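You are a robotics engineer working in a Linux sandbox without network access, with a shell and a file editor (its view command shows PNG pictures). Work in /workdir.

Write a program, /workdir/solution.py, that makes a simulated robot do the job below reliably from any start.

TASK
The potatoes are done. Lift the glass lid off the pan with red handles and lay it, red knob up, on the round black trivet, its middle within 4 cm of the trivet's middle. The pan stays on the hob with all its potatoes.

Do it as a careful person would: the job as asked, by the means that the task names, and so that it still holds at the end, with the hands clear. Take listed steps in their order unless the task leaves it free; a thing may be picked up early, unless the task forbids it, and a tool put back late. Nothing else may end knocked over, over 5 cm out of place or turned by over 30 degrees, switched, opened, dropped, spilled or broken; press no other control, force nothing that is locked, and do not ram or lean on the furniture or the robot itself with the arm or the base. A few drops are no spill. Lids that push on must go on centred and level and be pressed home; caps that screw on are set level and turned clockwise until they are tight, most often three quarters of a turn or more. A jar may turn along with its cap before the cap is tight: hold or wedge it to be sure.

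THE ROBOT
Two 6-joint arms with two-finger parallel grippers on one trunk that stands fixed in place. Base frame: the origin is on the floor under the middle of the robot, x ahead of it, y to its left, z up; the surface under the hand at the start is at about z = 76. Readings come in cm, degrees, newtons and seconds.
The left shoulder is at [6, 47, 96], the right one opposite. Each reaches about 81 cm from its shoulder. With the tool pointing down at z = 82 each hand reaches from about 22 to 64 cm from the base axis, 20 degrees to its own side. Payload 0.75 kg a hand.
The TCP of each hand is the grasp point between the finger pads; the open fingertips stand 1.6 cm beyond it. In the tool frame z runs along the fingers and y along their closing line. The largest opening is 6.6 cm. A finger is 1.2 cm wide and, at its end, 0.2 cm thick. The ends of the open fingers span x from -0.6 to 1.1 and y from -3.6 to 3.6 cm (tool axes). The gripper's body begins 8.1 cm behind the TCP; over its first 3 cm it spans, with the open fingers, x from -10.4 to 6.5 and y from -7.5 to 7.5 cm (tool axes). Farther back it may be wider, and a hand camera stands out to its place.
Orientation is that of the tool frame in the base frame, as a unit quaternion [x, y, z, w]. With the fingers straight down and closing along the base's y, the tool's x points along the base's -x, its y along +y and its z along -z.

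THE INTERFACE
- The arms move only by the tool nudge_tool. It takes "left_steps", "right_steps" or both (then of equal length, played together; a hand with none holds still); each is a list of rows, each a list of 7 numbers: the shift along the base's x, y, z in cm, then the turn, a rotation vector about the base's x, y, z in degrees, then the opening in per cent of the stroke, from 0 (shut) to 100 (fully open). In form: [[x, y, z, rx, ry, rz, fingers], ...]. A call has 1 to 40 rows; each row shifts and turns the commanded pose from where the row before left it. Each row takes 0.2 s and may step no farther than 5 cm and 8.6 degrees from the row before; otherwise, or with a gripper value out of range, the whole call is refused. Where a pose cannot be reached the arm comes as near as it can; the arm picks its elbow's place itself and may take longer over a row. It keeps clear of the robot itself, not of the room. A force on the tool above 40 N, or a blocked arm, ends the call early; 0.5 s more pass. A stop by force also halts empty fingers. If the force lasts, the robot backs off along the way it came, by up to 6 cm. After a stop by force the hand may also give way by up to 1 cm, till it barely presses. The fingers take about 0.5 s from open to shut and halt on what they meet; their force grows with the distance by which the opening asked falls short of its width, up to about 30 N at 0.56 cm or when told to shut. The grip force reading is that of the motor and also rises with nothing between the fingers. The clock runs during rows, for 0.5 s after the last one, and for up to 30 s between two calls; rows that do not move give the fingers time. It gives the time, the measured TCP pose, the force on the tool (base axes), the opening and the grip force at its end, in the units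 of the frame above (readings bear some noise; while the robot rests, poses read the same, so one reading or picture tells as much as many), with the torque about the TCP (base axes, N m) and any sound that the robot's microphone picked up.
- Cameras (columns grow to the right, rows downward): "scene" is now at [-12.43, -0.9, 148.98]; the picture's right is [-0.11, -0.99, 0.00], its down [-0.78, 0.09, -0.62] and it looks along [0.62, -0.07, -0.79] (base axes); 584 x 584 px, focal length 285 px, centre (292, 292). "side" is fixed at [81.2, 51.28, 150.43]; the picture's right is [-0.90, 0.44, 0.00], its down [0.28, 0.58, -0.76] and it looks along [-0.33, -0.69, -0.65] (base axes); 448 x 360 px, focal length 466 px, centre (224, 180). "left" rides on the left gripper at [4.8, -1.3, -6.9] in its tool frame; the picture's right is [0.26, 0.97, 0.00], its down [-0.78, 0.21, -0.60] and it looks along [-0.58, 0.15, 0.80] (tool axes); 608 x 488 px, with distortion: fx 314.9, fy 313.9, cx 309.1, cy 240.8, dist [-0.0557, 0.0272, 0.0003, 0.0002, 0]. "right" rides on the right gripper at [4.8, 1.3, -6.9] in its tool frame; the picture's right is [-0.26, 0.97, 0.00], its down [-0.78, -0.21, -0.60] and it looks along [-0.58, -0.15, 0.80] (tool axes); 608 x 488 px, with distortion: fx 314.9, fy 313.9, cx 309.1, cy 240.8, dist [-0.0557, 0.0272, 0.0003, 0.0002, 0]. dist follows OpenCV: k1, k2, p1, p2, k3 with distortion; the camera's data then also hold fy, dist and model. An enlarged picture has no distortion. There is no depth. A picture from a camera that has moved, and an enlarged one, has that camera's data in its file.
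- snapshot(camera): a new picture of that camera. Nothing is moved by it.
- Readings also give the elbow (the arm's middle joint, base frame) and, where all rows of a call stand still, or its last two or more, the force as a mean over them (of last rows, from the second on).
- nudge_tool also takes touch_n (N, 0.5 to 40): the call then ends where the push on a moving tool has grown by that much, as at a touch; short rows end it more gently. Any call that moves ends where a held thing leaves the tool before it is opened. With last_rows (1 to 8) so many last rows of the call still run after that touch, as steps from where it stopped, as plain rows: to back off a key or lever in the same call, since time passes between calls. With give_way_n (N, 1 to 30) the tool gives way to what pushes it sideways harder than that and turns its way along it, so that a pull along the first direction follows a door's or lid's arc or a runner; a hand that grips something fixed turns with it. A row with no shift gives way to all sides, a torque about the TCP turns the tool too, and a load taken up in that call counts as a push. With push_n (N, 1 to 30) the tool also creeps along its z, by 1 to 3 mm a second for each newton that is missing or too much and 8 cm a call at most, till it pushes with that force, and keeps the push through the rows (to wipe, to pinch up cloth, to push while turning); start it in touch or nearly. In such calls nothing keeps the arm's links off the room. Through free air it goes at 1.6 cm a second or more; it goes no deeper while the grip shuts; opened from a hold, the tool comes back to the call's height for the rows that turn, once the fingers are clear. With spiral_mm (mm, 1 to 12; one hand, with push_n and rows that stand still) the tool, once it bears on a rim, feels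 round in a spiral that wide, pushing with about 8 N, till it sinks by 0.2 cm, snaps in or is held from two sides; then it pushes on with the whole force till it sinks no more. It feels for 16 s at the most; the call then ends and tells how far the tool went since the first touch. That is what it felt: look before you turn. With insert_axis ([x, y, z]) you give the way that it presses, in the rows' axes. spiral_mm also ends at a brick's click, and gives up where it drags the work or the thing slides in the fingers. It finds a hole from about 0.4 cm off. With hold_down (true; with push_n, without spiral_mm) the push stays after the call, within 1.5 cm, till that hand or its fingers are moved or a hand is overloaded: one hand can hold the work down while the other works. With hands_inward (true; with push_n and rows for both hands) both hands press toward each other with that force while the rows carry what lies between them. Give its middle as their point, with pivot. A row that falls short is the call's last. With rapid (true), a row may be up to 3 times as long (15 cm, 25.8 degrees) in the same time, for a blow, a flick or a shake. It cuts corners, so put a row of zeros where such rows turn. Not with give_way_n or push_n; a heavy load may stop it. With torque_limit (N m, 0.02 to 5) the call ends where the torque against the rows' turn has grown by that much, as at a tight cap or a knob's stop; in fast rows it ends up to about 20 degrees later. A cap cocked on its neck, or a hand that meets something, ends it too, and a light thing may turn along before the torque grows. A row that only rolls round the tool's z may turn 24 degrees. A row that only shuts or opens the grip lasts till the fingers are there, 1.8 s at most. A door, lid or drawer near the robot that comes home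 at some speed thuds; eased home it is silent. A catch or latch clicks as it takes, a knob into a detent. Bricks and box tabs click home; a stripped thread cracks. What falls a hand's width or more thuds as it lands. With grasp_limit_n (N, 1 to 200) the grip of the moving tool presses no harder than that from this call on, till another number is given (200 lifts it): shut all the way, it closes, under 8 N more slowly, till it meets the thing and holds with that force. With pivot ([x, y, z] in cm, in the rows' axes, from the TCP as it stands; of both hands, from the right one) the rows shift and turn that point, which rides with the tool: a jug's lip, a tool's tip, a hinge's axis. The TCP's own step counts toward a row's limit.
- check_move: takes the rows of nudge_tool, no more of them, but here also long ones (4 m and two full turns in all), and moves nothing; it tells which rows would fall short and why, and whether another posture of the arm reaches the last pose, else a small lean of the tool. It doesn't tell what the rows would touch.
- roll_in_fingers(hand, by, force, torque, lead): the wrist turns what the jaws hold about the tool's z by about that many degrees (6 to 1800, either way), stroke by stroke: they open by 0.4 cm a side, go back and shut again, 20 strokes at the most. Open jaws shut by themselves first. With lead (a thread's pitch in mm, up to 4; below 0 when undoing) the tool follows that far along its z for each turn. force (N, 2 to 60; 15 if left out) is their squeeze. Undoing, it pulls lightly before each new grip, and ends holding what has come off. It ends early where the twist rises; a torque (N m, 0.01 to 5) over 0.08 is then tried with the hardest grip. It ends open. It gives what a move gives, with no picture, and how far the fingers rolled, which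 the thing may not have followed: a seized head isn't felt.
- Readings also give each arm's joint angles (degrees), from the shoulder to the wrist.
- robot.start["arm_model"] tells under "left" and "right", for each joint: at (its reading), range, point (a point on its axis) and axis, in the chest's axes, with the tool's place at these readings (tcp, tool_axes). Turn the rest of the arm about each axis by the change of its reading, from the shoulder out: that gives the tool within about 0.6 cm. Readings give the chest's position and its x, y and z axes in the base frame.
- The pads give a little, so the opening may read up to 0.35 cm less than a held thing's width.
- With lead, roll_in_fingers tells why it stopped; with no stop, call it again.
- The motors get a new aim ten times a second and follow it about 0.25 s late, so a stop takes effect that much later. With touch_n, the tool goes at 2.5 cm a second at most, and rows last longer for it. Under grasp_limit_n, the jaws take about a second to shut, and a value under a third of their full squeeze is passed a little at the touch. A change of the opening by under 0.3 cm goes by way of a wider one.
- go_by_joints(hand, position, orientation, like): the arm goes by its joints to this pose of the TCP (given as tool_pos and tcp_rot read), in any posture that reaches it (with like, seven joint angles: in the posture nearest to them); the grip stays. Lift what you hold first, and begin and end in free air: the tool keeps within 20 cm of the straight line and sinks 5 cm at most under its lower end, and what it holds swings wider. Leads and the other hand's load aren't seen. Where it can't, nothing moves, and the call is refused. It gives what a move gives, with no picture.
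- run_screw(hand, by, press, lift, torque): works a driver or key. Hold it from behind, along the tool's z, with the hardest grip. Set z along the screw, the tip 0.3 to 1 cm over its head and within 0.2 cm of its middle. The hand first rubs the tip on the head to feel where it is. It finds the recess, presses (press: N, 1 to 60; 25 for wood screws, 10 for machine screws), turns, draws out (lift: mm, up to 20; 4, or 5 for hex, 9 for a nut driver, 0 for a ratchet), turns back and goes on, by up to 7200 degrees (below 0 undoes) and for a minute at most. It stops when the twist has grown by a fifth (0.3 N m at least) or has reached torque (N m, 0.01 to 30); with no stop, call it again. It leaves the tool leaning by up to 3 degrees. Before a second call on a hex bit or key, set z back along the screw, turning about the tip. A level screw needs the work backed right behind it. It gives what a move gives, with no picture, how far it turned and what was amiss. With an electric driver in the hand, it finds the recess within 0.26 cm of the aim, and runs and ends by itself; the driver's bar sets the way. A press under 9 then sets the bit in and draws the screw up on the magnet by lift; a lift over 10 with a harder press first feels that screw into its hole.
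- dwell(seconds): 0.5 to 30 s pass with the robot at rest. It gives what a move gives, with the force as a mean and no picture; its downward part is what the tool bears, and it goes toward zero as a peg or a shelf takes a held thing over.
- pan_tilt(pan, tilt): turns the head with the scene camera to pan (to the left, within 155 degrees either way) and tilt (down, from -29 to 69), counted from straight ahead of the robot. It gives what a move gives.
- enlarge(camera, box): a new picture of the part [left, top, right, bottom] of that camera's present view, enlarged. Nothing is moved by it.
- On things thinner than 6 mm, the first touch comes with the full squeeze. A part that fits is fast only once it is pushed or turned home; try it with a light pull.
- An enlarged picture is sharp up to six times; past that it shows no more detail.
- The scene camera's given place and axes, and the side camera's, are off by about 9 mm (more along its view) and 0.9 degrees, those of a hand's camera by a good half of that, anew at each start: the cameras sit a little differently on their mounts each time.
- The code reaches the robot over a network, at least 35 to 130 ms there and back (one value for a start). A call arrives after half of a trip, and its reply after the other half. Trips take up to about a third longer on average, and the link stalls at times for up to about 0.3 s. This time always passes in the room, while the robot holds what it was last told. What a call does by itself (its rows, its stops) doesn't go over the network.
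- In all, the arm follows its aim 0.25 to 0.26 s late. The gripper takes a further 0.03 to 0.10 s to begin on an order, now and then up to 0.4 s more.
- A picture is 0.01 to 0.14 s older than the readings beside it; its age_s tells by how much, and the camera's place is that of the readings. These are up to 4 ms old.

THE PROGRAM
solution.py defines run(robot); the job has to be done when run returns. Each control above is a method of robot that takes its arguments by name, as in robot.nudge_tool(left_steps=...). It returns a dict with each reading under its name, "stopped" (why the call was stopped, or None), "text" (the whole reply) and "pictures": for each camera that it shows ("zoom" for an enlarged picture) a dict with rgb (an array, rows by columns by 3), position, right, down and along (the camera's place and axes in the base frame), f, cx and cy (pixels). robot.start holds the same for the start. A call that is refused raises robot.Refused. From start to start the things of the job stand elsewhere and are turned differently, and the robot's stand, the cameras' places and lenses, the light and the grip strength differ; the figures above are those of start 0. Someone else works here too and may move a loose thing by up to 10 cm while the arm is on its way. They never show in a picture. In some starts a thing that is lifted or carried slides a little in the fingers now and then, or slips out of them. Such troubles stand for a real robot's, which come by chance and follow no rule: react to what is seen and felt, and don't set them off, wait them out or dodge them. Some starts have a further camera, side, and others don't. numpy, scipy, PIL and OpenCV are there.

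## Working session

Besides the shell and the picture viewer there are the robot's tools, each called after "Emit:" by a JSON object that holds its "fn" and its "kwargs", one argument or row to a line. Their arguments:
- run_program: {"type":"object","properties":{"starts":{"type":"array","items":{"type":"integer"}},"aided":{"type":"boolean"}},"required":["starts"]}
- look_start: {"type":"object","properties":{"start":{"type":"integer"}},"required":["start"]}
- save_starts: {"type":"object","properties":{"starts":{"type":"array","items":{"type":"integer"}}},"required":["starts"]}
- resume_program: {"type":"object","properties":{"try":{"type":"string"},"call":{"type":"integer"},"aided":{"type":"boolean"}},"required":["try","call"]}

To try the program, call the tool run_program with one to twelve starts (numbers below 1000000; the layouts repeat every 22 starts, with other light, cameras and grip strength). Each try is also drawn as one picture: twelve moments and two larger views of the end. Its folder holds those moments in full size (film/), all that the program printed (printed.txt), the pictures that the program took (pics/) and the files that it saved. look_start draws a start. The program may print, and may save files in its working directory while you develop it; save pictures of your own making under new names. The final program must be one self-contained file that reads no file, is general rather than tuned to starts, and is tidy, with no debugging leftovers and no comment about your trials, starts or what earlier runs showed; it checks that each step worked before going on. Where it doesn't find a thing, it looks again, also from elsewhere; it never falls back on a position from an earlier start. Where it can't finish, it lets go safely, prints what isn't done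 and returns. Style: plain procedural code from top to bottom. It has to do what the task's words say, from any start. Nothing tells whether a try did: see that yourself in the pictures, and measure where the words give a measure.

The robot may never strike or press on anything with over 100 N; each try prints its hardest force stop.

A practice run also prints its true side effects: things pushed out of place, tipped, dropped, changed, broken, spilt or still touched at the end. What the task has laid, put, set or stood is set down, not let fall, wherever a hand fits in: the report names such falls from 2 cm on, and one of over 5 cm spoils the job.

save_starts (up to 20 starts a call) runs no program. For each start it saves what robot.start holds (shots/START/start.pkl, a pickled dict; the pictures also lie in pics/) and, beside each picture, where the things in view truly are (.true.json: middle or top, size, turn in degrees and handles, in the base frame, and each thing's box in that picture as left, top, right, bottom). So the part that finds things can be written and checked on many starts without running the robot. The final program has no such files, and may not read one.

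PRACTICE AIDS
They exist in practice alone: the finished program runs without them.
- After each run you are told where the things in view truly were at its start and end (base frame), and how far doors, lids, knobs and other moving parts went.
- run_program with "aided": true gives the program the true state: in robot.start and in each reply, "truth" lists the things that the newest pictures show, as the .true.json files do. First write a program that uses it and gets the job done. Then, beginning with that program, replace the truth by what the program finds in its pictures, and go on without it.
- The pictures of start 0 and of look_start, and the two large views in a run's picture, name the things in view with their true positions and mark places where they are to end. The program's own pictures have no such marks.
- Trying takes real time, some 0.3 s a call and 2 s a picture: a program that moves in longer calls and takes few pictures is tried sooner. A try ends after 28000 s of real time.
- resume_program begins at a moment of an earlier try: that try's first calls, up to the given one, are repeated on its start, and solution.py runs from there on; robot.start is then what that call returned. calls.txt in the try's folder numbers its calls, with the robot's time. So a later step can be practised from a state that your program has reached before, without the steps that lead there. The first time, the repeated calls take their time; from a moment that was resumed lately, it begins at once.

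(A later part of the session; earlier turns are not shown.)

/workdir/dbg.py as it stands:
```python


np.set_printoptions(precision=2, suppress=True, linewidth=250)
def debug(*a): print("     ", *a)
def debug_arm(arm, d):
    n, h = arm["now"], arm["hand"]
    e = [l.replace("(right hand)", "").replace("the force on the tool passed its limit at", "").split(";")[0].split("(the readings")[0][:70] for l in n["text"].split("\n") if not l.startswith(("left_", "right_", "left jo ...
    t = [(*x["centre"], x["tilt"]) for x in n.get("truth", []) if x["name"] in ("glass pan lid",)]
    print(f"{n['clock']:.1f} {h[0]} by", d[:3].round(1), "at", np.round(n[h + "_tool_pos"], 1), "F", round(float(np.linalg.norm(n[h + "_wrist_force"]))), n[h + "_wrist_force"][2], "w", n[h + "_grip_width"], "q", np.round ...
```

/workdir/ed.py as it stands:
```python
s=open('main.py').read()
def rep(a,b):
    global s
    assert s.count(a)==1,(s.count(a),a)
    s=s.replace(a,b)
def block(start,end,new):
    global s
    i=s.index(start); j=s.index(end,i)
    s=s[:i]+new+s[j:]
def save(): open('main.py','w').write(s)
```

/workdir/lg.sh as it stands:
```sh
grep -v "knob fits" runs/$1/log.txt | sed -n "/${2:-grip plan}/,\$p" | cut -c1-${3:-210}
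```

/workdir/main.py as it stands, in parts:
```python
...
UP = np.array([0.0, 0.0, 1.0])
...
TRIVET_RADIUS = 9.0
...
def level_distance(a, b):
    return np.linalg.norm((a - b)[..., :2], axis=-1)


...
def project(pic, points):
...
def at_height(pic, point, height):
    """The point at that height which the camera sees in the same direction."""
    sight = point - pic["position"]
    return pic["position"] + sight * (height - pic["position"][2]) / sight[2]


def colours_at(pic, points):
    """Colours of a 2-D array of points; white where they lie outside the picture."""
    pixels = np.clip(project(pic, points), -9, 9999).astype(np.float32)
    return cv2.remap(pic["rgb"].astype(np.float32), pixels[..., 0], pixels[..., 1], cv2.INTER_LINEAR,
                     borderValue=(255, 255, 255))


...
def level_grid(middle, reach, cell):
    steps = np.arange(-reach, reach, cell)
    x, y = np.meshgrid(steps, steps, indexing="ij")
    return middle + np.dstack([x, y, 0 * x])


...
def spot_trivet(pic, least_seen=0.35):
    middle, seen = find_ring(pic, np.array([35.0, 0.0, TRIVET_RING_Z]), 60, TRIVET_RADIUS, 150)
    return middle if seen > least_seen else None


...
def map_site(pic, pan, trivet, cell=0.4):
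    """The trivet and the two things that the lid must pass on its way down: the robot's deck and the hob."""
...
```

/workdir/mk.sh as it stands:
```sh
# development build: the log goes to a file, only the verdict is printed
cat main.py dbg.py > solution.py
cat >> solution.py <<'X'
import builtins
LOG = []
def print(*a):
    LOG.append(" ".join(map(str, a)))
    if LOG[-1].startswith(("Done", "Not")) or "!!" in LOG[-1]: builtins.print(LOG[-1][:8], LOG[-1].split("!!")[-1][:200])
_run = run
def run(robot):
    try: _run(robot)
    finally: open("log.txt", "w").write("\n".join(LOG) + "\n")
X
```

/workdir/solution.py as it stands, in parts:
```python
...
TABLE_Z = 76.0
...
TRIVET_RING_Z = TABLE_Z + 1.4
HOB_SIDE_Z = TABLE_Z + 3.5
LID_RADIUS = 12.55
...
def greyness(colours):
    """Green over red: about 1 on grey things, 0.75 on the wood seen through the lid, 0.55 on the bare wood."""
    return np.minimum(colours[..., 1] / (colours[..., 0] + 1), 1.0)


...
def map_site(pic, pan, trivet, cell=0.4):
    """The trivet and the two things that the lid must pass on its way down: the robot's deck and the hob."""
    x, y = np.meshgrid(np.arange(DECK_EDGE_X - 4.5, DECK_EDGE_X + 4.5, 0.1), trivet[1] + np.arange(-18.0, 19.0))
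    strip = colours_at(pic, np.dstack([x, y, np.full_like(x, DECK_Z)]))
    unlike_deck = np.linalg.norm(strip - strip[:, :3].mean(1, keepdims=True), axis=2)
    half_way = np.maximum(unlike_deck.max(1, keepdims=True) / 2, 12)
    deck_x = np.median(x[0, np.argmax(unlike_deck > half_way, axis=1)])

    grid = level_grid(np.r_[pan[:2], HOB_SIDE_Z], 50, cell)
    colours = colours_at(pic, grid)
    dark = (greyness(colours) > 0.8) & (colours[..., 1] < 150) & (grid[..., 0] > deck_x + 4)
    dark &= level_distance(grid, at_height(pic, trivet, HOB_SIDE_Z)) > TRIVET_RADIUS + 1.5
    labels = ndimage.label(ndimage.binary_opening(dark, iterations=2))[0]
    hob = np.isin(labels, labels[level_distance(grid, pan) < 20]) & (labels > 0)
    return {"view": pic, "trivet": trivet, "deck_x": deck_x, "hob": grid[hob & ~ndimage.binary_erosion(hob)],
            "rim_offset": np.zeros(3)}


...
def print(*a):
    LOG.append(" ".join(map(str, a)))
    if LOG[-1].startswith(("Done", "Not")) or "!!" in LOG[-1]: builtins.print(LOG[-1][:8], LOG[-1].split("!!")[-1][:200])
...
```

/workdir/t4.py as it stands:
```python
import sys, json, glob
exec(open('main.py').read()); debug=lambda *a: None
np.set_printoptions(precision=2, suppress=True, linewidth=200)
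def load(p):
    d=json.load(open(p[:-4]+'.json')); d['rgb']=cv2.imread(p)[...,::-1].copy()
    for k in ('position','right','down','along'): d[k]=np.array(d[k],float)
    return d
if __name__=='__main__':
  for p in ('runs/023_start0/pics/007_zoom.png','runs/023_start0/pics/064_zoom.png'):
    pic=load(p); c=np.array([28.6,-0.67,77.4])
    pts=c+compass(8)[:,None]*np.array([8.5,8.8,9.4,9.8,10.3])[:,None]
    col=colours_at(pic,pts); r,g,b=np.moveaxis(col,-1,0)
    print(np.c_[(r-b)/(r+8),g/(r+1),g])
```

View /workdir/runs/041_start34/film.png

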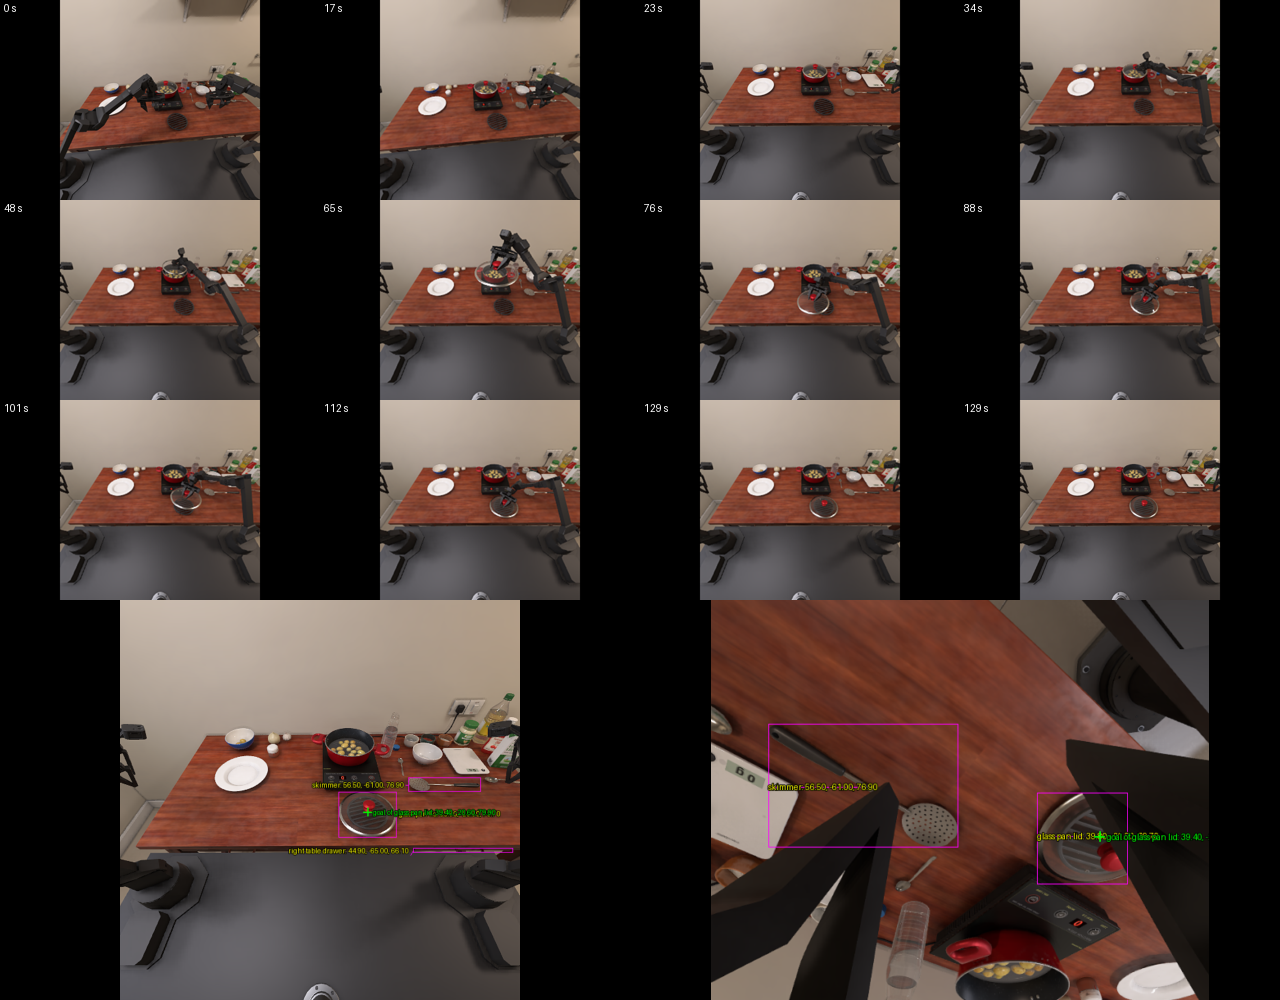

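```bash
cd /workdir && python - <<'E'
import json,glob
for p in glob.glob('shots/12/*.true.json')+glob.glob('shots/12/pics/*.true.json')+glob.glob('shots/8/pics/*scene*.true.json'):
    for t in json.load(open(p)) if isinstance(json.load(open(p)),list) else json.load(open(p)).get('things',[]):
        if 'hob' in t['name'] or 'lid' in t['name'] or 'trivet' in t['name']: print(p,t)
E
cat > t13.py <<'E'
from t4 import *
import sys
run=sys.argv[1]; pic=load(sorted(glob.glob(f'runs/{run}/pics/*_scene.png'))[2])
pan=np.array(eval(sys.argv[2])); tr=spot_trivet(pic); print(tr)
site=map_site(pic,pan,tr)
im=cv2.resize(pic['rgb'][...,::-1],None,fx=5,fy=5,interpolation=cv2.INTER_CUBIC)
for p in project(pic,site['hob']): cv2.circle(im,tuple(((p+0.5)*5).astype(int)),1,(0,255,0),-1)
c=((project(pic,(tr+pan)/2)+0.5)*5).astype(int)
cv2.imwrite('m.png',im[c[1]-350:c[1]+400,c[0]-400:c[0]+400])
E
python t13.py 041_start34 "[76,-15,96]"
```

```text
shots/12/pics/000_side.true.json {'name': 'glass pan lid', 'centre': [74.7, -14.7, 93.0], 'size': [25.1, 25.1, 7.2], 'yaw': -90.0, 'tilt': 0, 'foot_top_z': [89.5, 96.6], 'handles': [[74.7, -14.7, 95.7]], 'box': [263, 173, 370, 260]}
shots/12/pics/000_side.true.json {'name': 'trivet', 'centre': [39.4, -20.6, 76.9], 'size': [18.0, 18.0, 1.8], 'yaw': -74.0, 'tilt': 0, 'foot_top_z': [76.0, 77.8], 'box': [145, 181, 212, 238]}
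shots/12/pics/000_side.true.json {'name': 'hob power key', 'centre': [56.3, -24.3, 82.2], 'handles': [[56.3, -24.3, 82.3]], 'moves': 'slides', 'axis': [0.0, 0.0, -1.0], 'now': -0.0, 'shut_open': [0.0, 0.2], 'box': [224, 229, 232, 236]}
shots/12/pics/000_scene.true.json {'name': 'glass pan lid', 'centre': [74.7, -14.7, 93.0], 'size': [25.1, 25.1, 7.2], 'yaw': -90.0, 'tilt': 0, 'foot_top_z': [89.5, 96.6], 'handles': [[74.7, -14.7, 95.7]], 'box': [261, 238, 323, 275]}
shots/12/pics/000_scene.true.json {'name': 'trivet', 'centre': [39.4, -20.6, 76.9], 'size': [18.0, 18.0, 1.8], 'yaw': -74.0, 'tilt': 0, 'foot_top_z': [76.0, 77.8], 'box': [298, 324, 351, 368]}
shots/12/pics/000_scene.true.json {'name': 'hob power key', 'centre': [56.3, -24.3, 82.2], 'handles': [[56.3, -24.3, 82.3]], 'moves': 'slides', 'axis': [0.0, 0.0, -1.0], 'now': -0.0, 'shut_open': [0.0, 0.2]}
shots/12/pics/000_right.true.json {'name': 'glass pan lid', 'centre': [74.7, -14.7, 93.0], 'size': [25.1, 25.1, 7.2], 'yaw': -90.0, 'tilt': 0, 'foot_top_z': [89.5, 96.6], 'handles': [[74.7, -14.7, 95.7]], 'box': [501, 349, 559, 414]}
shots/12/pics/000_right.true.json {'name': 'trivet', 'centre': [39.4, -20.6, 76.9], 'size': [18.0, 18.0, 1.8], 'yaw': -74.0, 'tilt': 0, 'foot_top_z': [76.0, 77.8], 'box': [451, -10, 624, 145]}
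shots/12/pics/000_right.true.json {'name': 'hob power key', 'centre': [56.3, -24.3, 82.2], 'handles': [[56.3, -24.3, 82.3]], 'moves': 'slides', 'axis': [0.0, 0.0, -1.0], 'now': -0.0, 'shut_open': [0.0, 0.2]}
shots/12/pics/000_left.true.json {'name': 'glass pan lid', 'centre': [74.7, -14.7, 93.0], 'size': [25.1, 25.1, 7.2], 'yaw': -90.0, 'tilt': 0, 'foot_top_z': [89.5, 96.6], 'handles': [[74.7, -14.7, 95.7]], 'box': [40, 470, 182, 490]}
shots/12/pics/000_left.true.json {'name': 'trivet', 'centre': [39.4, -20.6, 76.9], 'size': [18.0, 18.0, 1.8], 'yaw': -74.0, 'tilt': 0, 'foot_top_z': [76.0, 77.8], 'box': [-2, 79, 170, 195]}
shots/12/pics/000_left.true.json {'name': 'hob power key', 'centre': [56.3, -24.3, 82.2], 'handles': [[56.3, -24.3, 82.3]], 'moves': 'slides', 'axis': [0.0, 0.0, -1.0], 'now': -0.0, 'shut_open': [0.0, 0.2]}
shots/8/pics/000_scene.true.json {'name': 'glass pan lid', 'centre': [69.7, -9.7, 93.0], 'size': [25.1, 25.1, 7.2], 'yaw': -90.0, 'tilt': 0, 'foot_top_z': [89.5, 96.6], 'handles': [[69.7, -9.7, 95.7]], 'box': [321, 196, 363, 234]}
shots/8/pics/000_scene.true.json {'name': 'trivet', 'centre': [34.1, -15.5, 76.9], 'size': [18.0, 18.0, 1.8], 'yaw': 161.0, 'tilt': 0, 'foot_top_z': [76.0, 77.8], 'box': [321, 284, 370, 327]}
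shots/8/pics/000_scene.true.json {'name': 'hob power key', 'centre': [51.3, -19.3, 82.2], 'handles': [[51.3, -19.3, 82.3]], 'moves': 'slides', 'axis': [0.0, 0.0, -1.0], 'now': -0.0, 'shut_open': [0.0, 0.2]}
shots/8/pics/000_scene.true.json {'name': 'induction hob', 'centre': [65.0, -9.9, 79.1], 'size': [27.9, 35.6, 6.2], 'yaw': -90.0, 'tilt': 0, 'foot_top_z': [76.0, 82.2], 'box': [296, 218, 367, 276]}
[ 41.34 -21.08  77.4 ]
```

View /workdir/m.png

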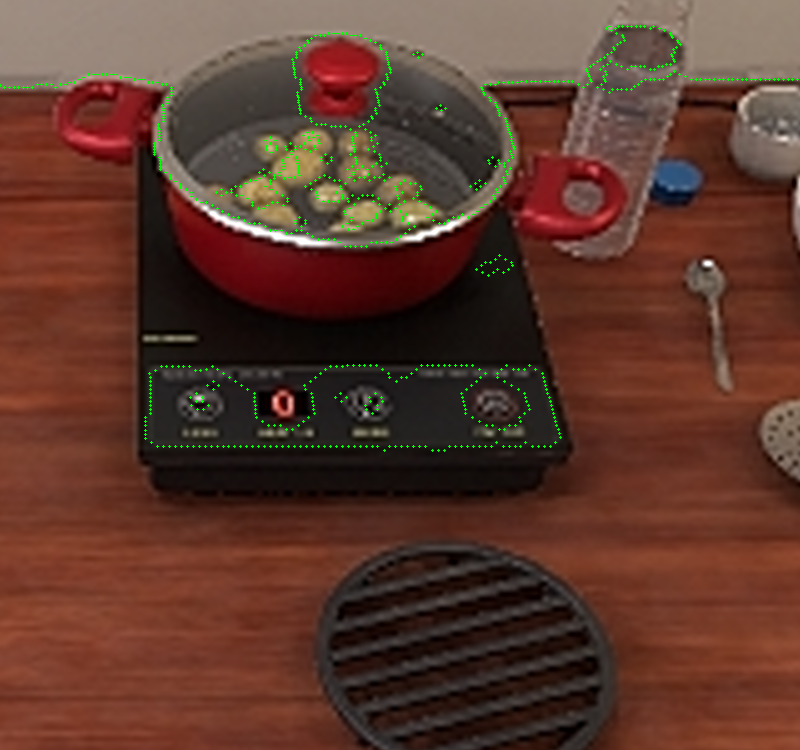

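```bash
cd /workdir && ls shots | tr '\n' ' '; ls runs | tr '\n' ' ' | tail -c 1500; cat > t14.py <<'E'
from t4 import *
import re,pickle
def truth(n):
    out={}
    for p in glob.glob(f'shots/{n}/pics/*.true.json'):
        d=json.load(open(p)); d=d if isinstance(d,list) else d['things']
        for t in d: out[t['name']]=t
    return out
def true_room(T):
    lid=np.array(T['glass pan lid']['centre']); yaw=np.radians(T['glass pan lid']['yaw']+90)
    f=np.array([np.cos(yaw),np.sin(yaw),0]); s=np.cross(UP,f)
    c=lid-4.7*f-0.2*s; d=np.array(T['trivet']['centre'])-c
    return np.hypot(max(abs(d@f)-17.8,0),max(abs(d@s)-13.95,0))
if __name__=='__main__':
  seen=set()
  for d in sorted(glob.glob('runs/0[34]*_start*'),reverse=True):
    n=int(d.split('start')[1].split('_')[0])
    ps=sorted(glob.glob(d+'/pics/*_scene.png'))
    if n in seen or len(ps)<3: continue
    T=truth(n%22)
    if 'trivet' not in T or 'glass pan lid' not in T: print('no truth',n); continue
    seen.add(n); pic=load(ps[2]); tr=spot_trivet(pic)
    site=map_site(pic,np.array(T['glass pan lid']['centre'])+[0,0,3],tr)
    m=level_distance(site['hob'],tr).min(); t=true_room(T)
    print(n,'measured',round(m,1),'true',round(t,1),'err',round(m-t,1),'deck err',round(tr[0]-site['deck_x']-(T['trivet']['centre'][0]-17.5),1))
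E
python t14.py
```

```text
0 1 10 11 12 13 14 15 16 17 18 19 2 20 21 22 23 24 25 26 27 28 29 3 30 31 32 33 34 35 36 37 38 39 4 5 6 7 8 9 003_start0 004_start0 005_start0 006_start0 006_start1 006_start2 006_start3 006_start4 006_start5 006_start6 006_start7 007_start0 008_start0 009_start0 010_start0 010_start4 011_start0 012_start0 012_start4 013_start0 014_start0 015_start0 016_start0 017_start0 017_start4 018_start0 019_start0 020_start0 021_start0 022_start4 023_start0 023_start4 024_start2 024_start4 025_start2 026_start2 027_start2 028_start1 028_start12 028_start13 028_start14 028_start2 028_start20 029_start1 030_start1 031_start1 032_start1 033_start1 034_start1 034_start12 034_start13 034_start14 034_start20 034_start4 035_start1 036_start1 037_start4 038_start1 039_start1 039_start10 039_start13 039_start3 039_start6 039_start9 040_start1 040_start20 040_start6 040_start9 041_start0 041_start24 041_start26 041_start29 041_start30 041_start34 041_start35 041_start36 36 measured 21.6 true 19.0 err 2.6 deck err -0.2
35 measured 20.9 true 19.1 err 1.8 deck err 0.2
34 measured 15.8 true 12.8 err 3.0 deck err -0.6
30 measured 13.3 true 13.1 err 0.2 deck err -0.4
29 measured 16.7 true 16.5 err 0.2 deck err -0.2
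26 measured 21.8 true 19.7 err 2.1 deck err -0.9
24 measured 17.5 true 15.5 err 2.0 deck err -0.0
0 measured 18.0 true 17.7 err 0.3 deck err -0.4
9 measured 17.0 true 16.1 err 0.9 deck err -0.4
6 measured 14.9 true 13.2 err 1.7 deck err -0.5
20 measured 20.5 true 18.6 err 1.9 deck err -0.2
1 measured 20.9 true 17.7 err 3.2 deck err -0.2
3 measured 19.0 true 17.8 err 1.1 deck err -0.6
13 measured 21.4 true 19.1 err 2.4 deck err -0.2
10 measured 20.6 true 18.9 err 1.7 deck err -0.2
4 measured 22.4 true 19.7 err 2.7 deck err -1.1
14 measured 21.4 true 19.0 err 2.4 deck err -0.2
12 measured 13.3 true 12.8 err 0.5 deck err -1.3
```

```bash
cd /workdir && cp main.py main_v6.py && cat > t15.py <<'E'
from t14 import *
import t4
seen=set(); data=[]
for d in sorted(glob.glob('runs/0[34]*_start*'),reverse=True):
    n=int(d.split('start')[1].split('_')[0])
    ps=sorted(glob.glob(d+'/pics/*_scene.png'))
    if n in seen or len(ps)<3: continue
    T=truth(n%22); seen.add(n); pic=load(ps[2]); tr=spot_trivet(pic); data.append((n,pic,tr,T))
def room(pic,pan,trivet,Z,off,cell=0.4):
    grid = level_grid(np.r_[pan[:2], Z], 50, cell)
    colours = colours_at(pic, grid)
    dark = (colours[...,1]+off > 0.8*colours[...,0]) & (colours[..., 1] < 150) & (grid[..., 0] > 23)
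    dark &= level_distance(grid, at_height(pic, trivet, Z)) > TRIVET_RADIUS + 1.5
    labels = ndimage.label(ndimage.binary_opening(dark, iterations=2))[0]
    hob = np.isin(labels, labels[level_distance(grid, pan) < 20]) & (labels > 0)
    return level_distance(grid[hob],trivet).min()
print([d[0] for d in data])
for Z in (79.5,78,77):
  for off in (3,5,7,9,12):
    e=np.array([room(pic,np.array(T['glass pan lid']['centre']),tr,Z,off)-true_room(T) for n,pic,tr,T in data])
    print(Z,off,e.round(1),e.mean().round(2),e.std().round(2))
E
python t15.py
```

```text
[36, 35, 34, 30, 29, 26, 24, 0, 9, 6, 20, 1, 3, 13, 10, 4, 14, 12]
79.5 3 [ 0.7  0.4 -0.2 -0.2 -0.2  0.4 -0.4 -0.1 -0.1 -0.4  0.3  1.4  0.   0.7  0.1  0.3  0.9 -0.8] 0.16 0.52
79.5 5 [ 0.4  0.4 -0.9 -0.6 -0.2 -0.  -0.4 -0.1 -0.2 -0.4  0.3  0.8 -0.1  0.5 -0.2 -0.5  0.7 -1.2] -0.1 0.51
79.5 7 [ 0.2  0.2 -1.  -0.6 -0.2 -0.4 -0.8 -0.1 -0.3 -0.8 -0.1  0.4 -0.1  0.3 -0.3 -0.5  0.5 -1.2] -0.27 0.47
79.5 9 [ 0.1  0.1 -1.3 -0.8 -0.6 -0.4 -1.2 -0.4 -0.5 -0.8 -0.1  0.  -0.4  0.  -0.7 -0.9  0.4 -1.4] -0.49 0.49
79.5 12 [-0.2 -0.  -1.4 -1.  -0.9 -0.8 -1.6 -0.5 -0.7 -1.2 -0.7 -0.  -0.5 -0.3 -0.7 -0.9  0.1 -1.6] -0.72 0.5
78 3 [1.8 1.8 1.  1.  1.4 1.6 0.8 1.2 1.1 0.8 1.7 2.7 1.4 1.9 1.3 1.1 2.1 0.4] 1.38 0.52
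78 5 [1.6 1.5 0.4 0.7 1.  1.2 0.8 1.1 0.9 0.8 1.5 2.  1.1 1.6 1.3 0.7 2.  0.3] 1.14 0.48
78 7 [1.4 1.4 0.2 0.6 1.  1.2 0.4 1.1 0.9 0.4 1.3 1.6 1.1 1.4 0.9 0.7 1.7 0. ] 0.95 0.47
78 9 [1.3 1.3 0.2 0.6 0.6 0.8 0.  0.9 0.7 0.4 1.1 1.6 1.1 1.3 0.9 0.7 1.4 0. ] 0.82 0.46
78 12 [ 0.9  1.2 -0.2  0.2  0.4  0.4 -0.4  0.7  0.5  0.   0.7  1.2  0.7  1.   0.5  0.3  1.2 -0.4] 0.49 0.5
77 3 [2.6 2.5 2.  1.8 2.2 2.4 1.7 2.1 1.8 1.7 2.7 3.5 2.3 2.7 2.2 1.9 2.9 1.2] 2.23 0.51
77 5 [2.4 2.5 1.4 1.8 2.  2.4 1.6 1.9 1.7 1.6 2.3 2.8 2.  2.4 2.1 1.9 2.8 1.2] 2.04 0.43
77 7 [2.1 2.3 1.2 1.5 1.8 2.  1.2 1.9 1.7 1.2 2.3 2.4 1.9 2.4 1.8 1.5 2.5 0.9] 1.8 0.46
77 9 [2.  2.1 1.  1.4 1.8 2.  0.8 1.7 1.4 1.2 1.9 2.4 1.9 2.1 1.7 1.5 2.2 0.8] 1.66 0.45
77 12 [1.6 2.  1.  1.  1.4 1.6 0.4 1.5 1.2 0.8 1.5 2.  1.6 1.8 1.3 1.1 1.9 0.5] 1.34 0.46
```

```bash
cd /workdir && python - <<'E'
exec(open('ed.py').read())
rep("HOB_SIDE_Z = TABLE_Z + 3.5","HOB_SIDE_Z = TABLE_Z + 3.0")
rep("    dark = (greyness(colours) > 0.8) & (colours[..., 1] < 150) & (grid[..., 0] > deck_x + 4)\n",
    "    red, green = colours[..., 0], colours[..., 1]\n    dark = (green + 7 > 0.8 * red) & (green < 150) & (grid[..., 0] > deck_x + 4)\n")
save()
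E
python t14.py | awk '{printf "%s:%s ",$1,$7}'; echo
cat > mis.py <<'E'

# development only: the first attempt lays the lid off the trivet, so that the second has to pick it up again
_spot, _let_go, MIS = spot_trivet, let_go, {"on": True}
def spot_trivet(pic, least_seen=0.35):
    t = _spot(pic, least_seen)
    return t if t is None or not MIS["on"] else t + MIS["by"]
def let_go(robot, arm):
    _let_go(robot, arm); MIS["on"] = False; print("SECOND")
_find_trivet = find_trivet
def find_trivet(robot, camera, pic, knob):
    on, MIS["on"] = MIS["on"], False
    t = _find_trivet(robot, camera, pic, knob)
    MIS["on"] = on
    if on and t is not None:
        MIS["by"] = np.array([2.0, 7.0, 0] if t[1] < -14 else [3.0, -22.0, 0] if t[1] < 3 else [0, -8.0, 0])
        return t + MIS["by"]
    return t
E
sh mk.sh; cat mis.py >> solution.py
```

```text
36:0.6 35:0.6 34:-0.6 30:-0.2 29:0.2 26:0.4 24:-0.4 0:0.3 9:0.1 6:-0.4 20:0.3 1:0.8 3:0.3 13:0.5 10:0.1 4:-0.1 14:0.9 12:-0.8 
```

Emit:
{"fn": "run_program", "kwargs": {
  "starts": [24,29,35],
  "aided": true
}}

```text
start 24: the program ran to its end; ended at 155 s after 93 calls; force stops 2, the hardest at 40 N; side effects: none; picture: runs/042_start24/film.png
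truly, at the start (base frame, cm): glass pan lid middle [69.7, -4.7, 93.0], turned -90.0 degrees; trivet middle [31.7, -16.7, 76.9], turned -48.0 degrees; more heat key middle [51.4, -6.0, 82.2], slid to -0.0 (shut 0.0, open 0.2); less heat key middle [51.5, 5.0, 82.2], slid to -0.0 (shut 0.0, open 0.2); hob power key middle [51.3, -14.3, 82.2], slid to -0.0 (shut 0.0, open 0.2); skimmer middle [51.5, -51.0, 76.9], turned 88.0 degrees; induction hob middle [65.0, -4.9, 79.1], turned -90.0 degrees; teaspoon middle [65.5, -34.0, 76.7], turned -6.0 degrees; two-handled pan middle [69.8, -4.7, 86.2], turned -107.0 degrees; sauce bowl middle [71.0, -47.5, 79.4], turned -90.0 degrees
truly, at the end (base frame, cm): glass pan lid middle [32.3, -16.8, 79.7], turned 31.0 degrees; trivet middle [31.7, -16.7, 76.9], turned -48.0 degrees; skimmer middle [51.5, -51.0, 76.9], turned 88.0 degrees; serving plate middle [60.0, 54.3, 77.2], turned -90.0 degrees; spoon middle [54.0, -82.5, 76.9], turned 86.0 degrees; kitchen scale tare button middle [60.9, -75.0, 77.9], slid to -0.0 (shut 0.0, open 0.2)
truly, parts that move: more heat key slides from 0 (shut) to 2 (open) mm: -0 at the start, -0 to -0 on the way, -0 at the end; less heat key slides from 0 (shut) to 2 (open) mm: -0 at the start, -0 to -0 on the way, -0 at the end; hob power key slides from 0 (shut) to 2 (open) mm: -0 at the start, -0 to -0 on the way, -0 at the end; dial turns from 0 (shut) to 355 (open) degrees: 0 at the start, 0 to 0 on the way, 0 at the end; kitchen scale tare button slides from 0 (shut) to 2 (open) mm: -0 at the start, -0 to -0 on the way, -0 at the end
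44.3 r b  ['stopped in row 14 :  40 N ']
50.8 r b  ['stopped in row 4 :  40 N ']
Done: th Done: the lid lies on the trivet.

start 29: the program ran to its end; ended at 155 s after 95 calls; force stops 0; side effects: none; picture: runs/042_start29/film.png
truly, at the start (base frame, cm): glass pan lid middle [69.7, -4.7, 93.0], turned -90.0 degrees; trivet middle [30.7, -2.8, 76.9], turned -3.0 degrees; hob power key middle [51.3, -14.3, 82.2], slid to -0.0 (shut 0.0, open 0.2); less heat key middle [51.5, 5.0, 82.2], slid to -0.0 (shut 0.0, open 0.2); more heat key middle [51.4, -6.0, 82.2], slid to -0.0 (shut 0.0, open 0.2); induction hob middle [65.0, -4.9, 79.1], turned -90.0 degrees; two-handled pan middle [69.7, -4.7, 86.2], turned -107.0 degrees; teaspoon middle [65.5, -34.0, 76.7], turned -6.0 degrees; skimmer middle [51.5, -51.0, 76.9], turned 88.0 degrees; clear water bottle middle [77.2, -27.2, 88.1], turned -90.0 degrees
truly, at the end (base frame, cm): glass pan lid middle [31.7, -2.6, 79.8], turned -9.0 degrees; trivet middle [30.7, -2.8, 76.9], turned -3.0 degrees; skimmer middle [51.5, -51.0, 76.9], turned 88.0 degrees; serving plate middle [56.0, 67.5, 77.2], turned -90.0 degrees; spoon middle [54.0, -82.5, 76.9], turned 86.0 degrees
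truly, parts that move: hob power key slides from 0 (shut) to 2 (open) mm: -0 at the start, -0 to -0 on the way, -0 at the end; less heat key slides from 0 (shut) to 2 (open) mm: -0 at the start, -0 to -0 on the way, -0 at the end; more heat key slides from 0 (shut) to 2 (open) mm: -0 at the start, -0 to -0 on the way, -0 at the end
Done: th Done: the lid lies on the trivet.

start 35: the program ran to its end; ended at 131 s after 89 calls; force stops 0; side effects: none; picture: runs/042_start35/film.png
truly, at the start (base frame, cm): glass pan lid middle [59.7, 46.0, 93.0], turned -45.0 degrees; trivet middle [40.5, 6.4, 76.9], turned 6.0 degrees; dial middle [31.0, 85.2, 80.8], turned to 0.0 degrees (shut 0.0, open 355.0); kitchen timer middle [31.0, 85.2, 77.7], turned -33.0 degrees; onion middle [39.0, 95.3, 79.9], turned -5.0 degrees; serving plate middle [9.0, 82.9, 77.2], turned -45.0 degrees; garlic bulb middle [46.8, 92.5, 78.6], turned -35.0 degrees; potato bowl middle [23.1, 106.3, 79.5], turned -45.0 degrees; spare potato middle [20.5, 106.4, 78.1], turned 15.0 degrees; spare potato middle [24.4, 107.5, 78.2], turned -45.0 degrees
truly, at the end (base frame, cm): glass pan lid middle [40.8, 6.4, 79.7], turned -95.0 degrees; trivet middle [40.5, 6.4, 76.9], turned 6.0 degrees; less heat key middle [39.9, 39.9, 82.2], slid to -0.0 (shut 0.0, open 0.2); baby potato middle [55.3, 47.1, 84.2], turned 25.0 degrees; baby potato middle [57.7, 50.3, 84.0], turned -10.0 degrees; two-handled pan middle [59.9, 46.0, 86.2], turned -62.0 degrees; baby potato middle [57.9, 42.3, 83.9], turned -45.0 degrees; baby potato middle [61.7, 50.2, 84.1], turned -10.0 degrees; dial middle [31.0, 85.2, 80.8], turned to 0.0 degrees (shut 0.0, open 355.0); induction hob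 middle [56.5, 42.5, 79.1], turned -45.0 degrees; kitchen timer middle [31.0, 85.2, 77.7], turned -33.0 degrees; baby potato middle [64.8, 46.8, 84.0], turned 5.0 degrees; baby potato middle [63.4, 40.1, 84.0], turned -70.0 degrees; baby potato middle [65.0, 43.0, 83.9], turned -28.0 degrees
truly, parts that move: dial turns from 0 (shut) to 355 (open) degrees: 0 at the start, 0 to 0 on the way, 0 at the end; less heat key slides from 0 (shut) to 2 (open) mm: -0 at the start, -0 to -0 on the way, -0 at the end; hob power key slides from 0 (shut) to 2 (open) mm: -0 at the start, -0 to -0 on the way, -0 at the end; right table drawer slides from 0 (shut) to 320 (open) mm: 0 at the start, 0 to 0 on the way, 0 at the end; more heat key slides from 0 (shut) to 2 (open) mm: -0 at the start, -0 to -0 on the way, -0 at the end
Done: th Done: the lid lies on the trivet.
```

```bash
cd /workdir; for s in 24 29; do echo == $s; sh lg.sh 042_start$s "SECOND" 165 | grep -v "ring \|lower \[\|posture\|fingertip" | head -48; done
```

```text
== 24
SECOND
      laid? [ 33.33 -10.11  83.88] [2.2  7.24 5.4 ] [0.01 0.08 1.  ]
      deck 18.19999999999998 hob 15.448641608803038
101.0 r by [ 3.6 33.7 -6. ] at [ 35.3 -24.5 101.9] F 15 -4.0 w 6.57 q [ 20  -4 110  36  70 -87] (33.5, -9.4, 80.7, 6)  
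      in tool [-1.37  0.51 23.91] [-0.66 -0.05 -0.75]
      grip plan [-0.4  0.  -2.4] 24.98 [ 0.  0. -0.]
106.9 r by [ -1.2   7.7 -15. ] at [ 34.2 -16.5  87.2] F 5 5.2 w 6.57 q [  22   24  124   86   63 -145] (33.5, -9.4, 80.7, 6)  
      in tool [-0.47 -0.43  9.23] [-0.93 -0.07 -0.35]
      grip plan [-0.4  0.  -2.4] 24.98 [ 0.  0. -0.]
110.1 r by [-0.6  5.1 -1.7] at [ 33.5 -11.6  85.4] F 13 5.9 w 6.57 q [  30   29  120   94   58 -145] (33.5, -9.4, 80.7, 6)  
      in tool [ 0.02 -0.35  3.67] [-0.93 -0.05 -0.36]
      grip plan [-0.4  0.  -2.4] 24.98 [ 0.  0. -0.]
112.8 r by [-0.2  3.1 -1.6] at [33.3 -8.5 83.8] F 15 6.5 w 6.57 q [  35   32  118  100   55 -147] (33.5, -9.4, 80.7, 6)  
      in tool [-0.12 -0.18 -0.12] [-0.92 -0.05 -0.4 ]
114.8 r by [-0.   2.  -1.2] at [33.5 -6.7 82.8] F 18 12.3 w 6.57 q [  37   35  115  104   54 -148] (33.6, -9.1, 80.7, 6)  
      in tool [-0.39  0.11 -1.98] [-0.91 -0.05 -0.4 ]
117.0 r by [0. 0. 0.] at [33.6 -6.5 82.9] F 17 10.9 w 4.35 q [  37   35  115  104   54 -148] (33.7, -9.0, 80.7, 6)  
117.9 r by [0. 0. 0.] at [33.6 -6.4 83.1] F 12 -11.0 w 4.35 q [  37   35  115  105   54 -149] (33.8, -8.8, 80.9, 4)  
122.0 r by [-0.4 -0.3 10.8] at [33.7 -6.3 93.7] F 15 -14.3 w 4.3 q [  37   19  115   94   52 -131] (34.0, -8.5, 91.6, 3)  
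      in tool [-0.33 -0.01 -1.98] [-0.9  -0.09 -0.42]
      spot offset [0.15 0.   0.  ] room 1.2805092940237053
124.8 r by [-1.9 -9.4 -0.9] at [ 31.7 -15.3  93.8] F 15 -14.6 w 4.29 q [  24   19  115   71   75 -133] (32.5, -17.0, 91.7, 3)  
126.2 r by [-0.9 -0.5 -3.2] at [ 31.  -15.8  92.3] F 3 1.4 w 4.29 q [  24   20  116   71   75 -135] (31.8, -17.6, 90.2, 4)  
      in tool [-0.22  0.05 -1.92] [-0.9  -0.1  -0.43]
      rim [ 31.81 -18.63  87.68] reckoned [ 0.12 -1.32  0.  ] 0.48 trivet [ 31.87 -17.57  77.4 ] True
      spot offset [0.15 0.   0.  ] room 1.2733705128062276
      shift [ 0.21  1.07 -0.  ]
128.6 r by [0.8 1.7 0.9] at [ 31.6 -14.5  92.6] F 16 -0.3 w 4.29 q [  26   21  114   72   74 -134] (32.4, -16.3, 90.5, 3)  
      in tool [-0.33 -0.03 -1.94] [-0.9  -0.09 -0.43]
      rim [ 32.43 -17.23  88.09] reckoned [ 0.12 -1.25  0.  ] 0.54 trivet [ 31.87 -17.55  77.4 ] True
      spot offset [0.15 0.   0.  ] room 1.2711136156876002
      shift [-0.41 -0.32 -0.  ]
131.1 r by [-0.9 -0.5 -2.1] at [ 30.9 -14.9  91. ] F 4 2.0 w 4.29 q [  26   22  117   73   72 -136] (31.7, -16.6, 88.9, 4)  
132.5 r by [ 0.2  0.  -2.2] at [ 31.  -14.8  88.8] F 3 1.6 w 4.29 q [  26   25  118   75   71 -140] (31.8, -16.7, 86.6, 4)  
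133.9 r by [ 0.1  0.  -2.2] at [ 31.3 -14.7  86.7] F 3 1.2 w 4.29 q [  26   28  118   78   70 -144] (32.0, -16.6, 84.5, 4)  
135.3 r by [ 0.  -0.  -2.2] at [ 31.4 -14.7  84.5] F 3 1.4 w 4.29 q [  26   32  118   80   68 -148] (32.1, -16.7, 82.3, 4)  
136.3 r by [-0.1 -0.1 -0.7] at [ 31.2 -14.7  83.8] F 4 1.0 w 4.29 q [  26   32  119   81   68 -150] (31.8, -16.7, 81.6, 4)  
137.8 r by [ 0.1 -0.  -0.7] at [ 31.3 -14.8  83. ] F 4 0.0 w 4.13 q [  25   34  119   82   67 -151] (32.0, -17.1, 80.8, 3)  
138.7 r by [ 0.   0.  -0.7] at [ 31.1 -14.8  82.4] F 6 3.5 w 4.14 q [  25   34  119   82   67 -152] (31.8, -17.2, 80.2, 3)  
139.7 r by [ 0.1  0.  -0.7] at [ 31.2 -14.8  82. ] F 14 9.0 w 4.14 q [  25   35  119   83   67 -154] (31.9, -17.1, 79.8, 1)  
140.7 r by [ 0.1  0.  -0.7] at [ 31.3 -14.6  81.9] F 22 17.5 w 4.1 q [  26   36  119   84   67 -154] (32.0, -16.9, 79.7, 1)  
      in tool [-0.26  0.01 -2.25] [-0.89 -0.06 -0.44]
      rim [ 32.09 -17.63  77.4 ] reckoned [ 0.09 -1.18  0.  ] 0.47 trivet [ 31.9  -17.59  77.4 ] True
      spot offset [0. 0. 0.] room 1.1523459383163406
      miss 0.19 gain 0.19
144.0 r by [0. 0. 0.] at [ 31.3 -14.5  81.9] F 1 -1.3 w 6.61 q [  26   36  119   84   67 -154] (32.1, -16.9, 79.7, 1)  
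144.8 r by [0. 0. 0.] at [ 31.6 -14.4  82.1] F 10 -8.5 w 6.61 q [  26   36  118   84   67 -154] (32.1, -16.9, 79.7, 1)  
147.9 r by [ 0.1  0.1 11.3] at [ 32.1 -14.1  93.3] F 9 -8.4 w 6.61 q [  26   20  115   75   72 -137] (32.3, -16.8, 79.7, 1)  
== 29
SECOND
      laid? [ 35.39 -24.27  83.02] [  2.97 -21.71   5.4 ] [-0. -0.  1.]
      deck 19.399999999999977 hob 16.621009401072502
97.1 r by [ 5.  19.4 -5.3] at [ 37.1 -38.8 102.4] F 7 6.2 w 6.6 q [ -6 -10 115  35  76 -95] (34.4, -24.6, 79.6, 0)  
      in tool [-0.23  4.44 23.96] [-0.58  0.03 -0.81]
      grip plan [-0.4  0.  -2.4] 24.98 [-0.  0.  0.]
103.3 r by [ -1.1   7.2 -15.9] at [ 35.8 -31.4  86.2] F 11 5.3 w 6.6 q [  -5   22  131   73   71 -151] (34.4, -24.6, 79.6, 0)  
      in tool [0.9  1.17 8.58] [-0.96  0.04 -0.27]
      grip plan [-0.4  0.  -2.4] 24.98 [-0.6   9.19  0.  ]
107.2 r by [-0.8  4.2 -2.1] at [ 34.7 -27.2  83.8] F 6 -1.3 w 6.6 q [   6   22  130   73   61 -148] (34.4, -24.6, 79.6, 0)  
      in tool [-0.13 -0.01  3.38] [-0.89  0.01 -0.45]
      grip plan [-0.4  0.  -2.4] 24.98 [-0.  0.  0.]
110.1 r by [-0.3  2.6 -1.8] at [ 34.6 -24.8  82.3] F 11 6.5 w 6.6 q [   8   31  128   80   66 -157] (34.4, -24.6, 79.6, 0)  
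      in tool [-0.1   0.28  0.02] [-0.78  0.   -0.62]
112.2 r by [-0.6  2.  -1.3] at [ 34.  -22.6  81.1] F 10 6.5 w 6.6 q [  12   34  126   82   66 -158] (34.4, -24.6, 79.6, 0)  
      in tool [-0.28  0.08 -2.53] [-0.89 -0.   -0.45]
114.3 r by [0. 0. 0.] at [ 34.1 -22.6  81.1] F 9 6.3 w 4.05 q [  12   34  126   83   66 -158] (34.5, -24.6, 79.6, 0)  
115.2 r by [0. 0. 0.] at [ 34.4 -22.4  81.5] F 13 -13.0 w 4.05 q [  12   34  126   83   67 -158] (34.8, -24.4, 79.9, 1)  
119.6 r by [-1.  -0.2 11.8] at [ 34.2 -22.4  93.4] F 19 -14.0 w 4.05 q [  12   12  127   76   71 -138] (34.6, -24.4, 91.8, 2)  
      in tool [-0.37 -0.06 -2.47] [-0.9  -0.   -0.43]
      spot offset [0.75 0.   0.  ] room 1.3791170300608364
123.0 r by [-4.1 17.9  1. ] at [30.  -4.8 93.6] F 16 -12.8 w 4.05 q [  49   12  127  128   36 -147] (29.6, -6.5, 92.3, 3)  
125.0 r by [ 4.2  4.9 -2.1] at [34.1 -0.1 92.7] F 14 -1.2 w 4.05 q [  50   22  113  124   33 -142] (33.6, -1.8, 91.3, 3)  
      in tool [-0.44 -0.09 -2.4 ] [-0.9   0.   -0.44]
      rim [35.37 -1.42 88.42] reckoned [1.59 0.69 0.  ] 0.61 trivet [32.61 -2.59 77.4 ] True
      spot offset [0.6 0.  0. ] room 1.2615544560752134
      shift [-2.16 -1.16 -0.  ]
127.4 r by [-2.2 -0.7 -0.2] at [31.8 -0.6 92.5] F 14 0.1 w 4.05 q [  47   22  112  106   42 -133] (31.8, -2.4, 91.1, 2)  
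      in tool [-0.38 -0.05 -2.48] [-0.89 -0.   -0.46]
      rim [33.43 -2.11 88.26] reckoned [1.54 0.58 0.  ] 0.62 trivet [32.59 -2.59 77.4 ] True
      spot offset [0.75 0.   0.  ] room 1.3935500169100514
      shift [-0.09 -0.48 -0.  ]
129.8 r by [-0.4 -0.5 -2.2] at [31.7 -1.  90.7] F 2 2.0 w 4.05 q [  47   24  113  108   42 -136] (31.6, -2.8, 89.3, 1)  
131.2 r by [ 0.1 -0.  -2.2] at [31.9 -1.1 88.7] F 3 1.9 w 4.05 q [  47   27  114  113   42 -141] (31.8, -2.9, 87.3, 2)  
132.6 r by [-0.   0.1 -2.2] at [31.8 -1.1 86.5] F 3 1.0 w 4.05 q [  47   30  114  118   44 -146] (31.6, -2.9, 85.1, 2)  
134.0 r by [ 0.1  0.  -2.2] at [31.8 -1.1 84.1] F 3 2.5 w 4.05 q [  48   34  114  122   45 -151] (31.6, -2.9, 82.7, 2)  
135.0 r by [ 0.   0.  -0.7] at [31.7 -1.2 83.3] F 7 3.4 w 4.05 q [  48   35  114  123   45 -152] (31.5, -2.9, 81.9, 2)  
136.0 r by [ 0.1  0.1 -0.7] at [31.7 -1.1 82.6] F 10 4.0 w 4.05 q [  48   36  114  124   45 -153] (31.5, -2.9, 81.2, 2)  
137.0 r by [ 0.1  0.1 -0.7] at [31.8 -1.2 81.7] F 12 5.3 w 4.05 q [  48   37  114  126   46 -154] (31.5, -2.9, 80.4, 2)  
138.0 r by [ 0.1  0.1 -0.7] at [31.8 -1.1 81.1] F 12 6.2 w 4.05 q [  48   38  114  126   46 -155] (31.6, -2.9, 79.8, 1)  
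139.0 r by [ 0.   0.  -0.7] at [32.  -0.8 81.1] F 17 12.6 w 4.03 q [  48   39  114  128   46 -156] (31.7, -2.7, 79.8, 1)  
      in tool [-0.41 -0.05 -2.48] [-0.91  0.   -0.42]
      rim [33.13 -2.46 77.4 ] reckoned [1.24 0.49 0.  ] 0.57 trivet [32.53 -2.52 77.4 ] True
      spot offset [0. 0. 0.] room 0.5775800633450778
      miss 0.61 gain 0.61
142.3 r by [0. 0. 0.] at [32.  -0.8 81.2] F 2 1.1 w 6.55 q [  48   39  114  128   47 -156] (31.7, -2.7, 79.8, 1)  
143.1 r by [0. 0. 0.] at [32.1 -0.7 81.4] F 10 -9.8 w 6.55 q [  48   39  113  128   46 -156] (31.7, -2.6, 79.8, 1)  
146.3 r by [-0.5 -8.3  7.5] at [32.1 -8.2 89.7] F 16 -8.7 w 6.55 q [  35   24  118   93   57 -137] (31.7, -2.6, 79.8, 1)  
```

```bash
cd /workdir && sh mk.sh
```

```text
(no output)
```

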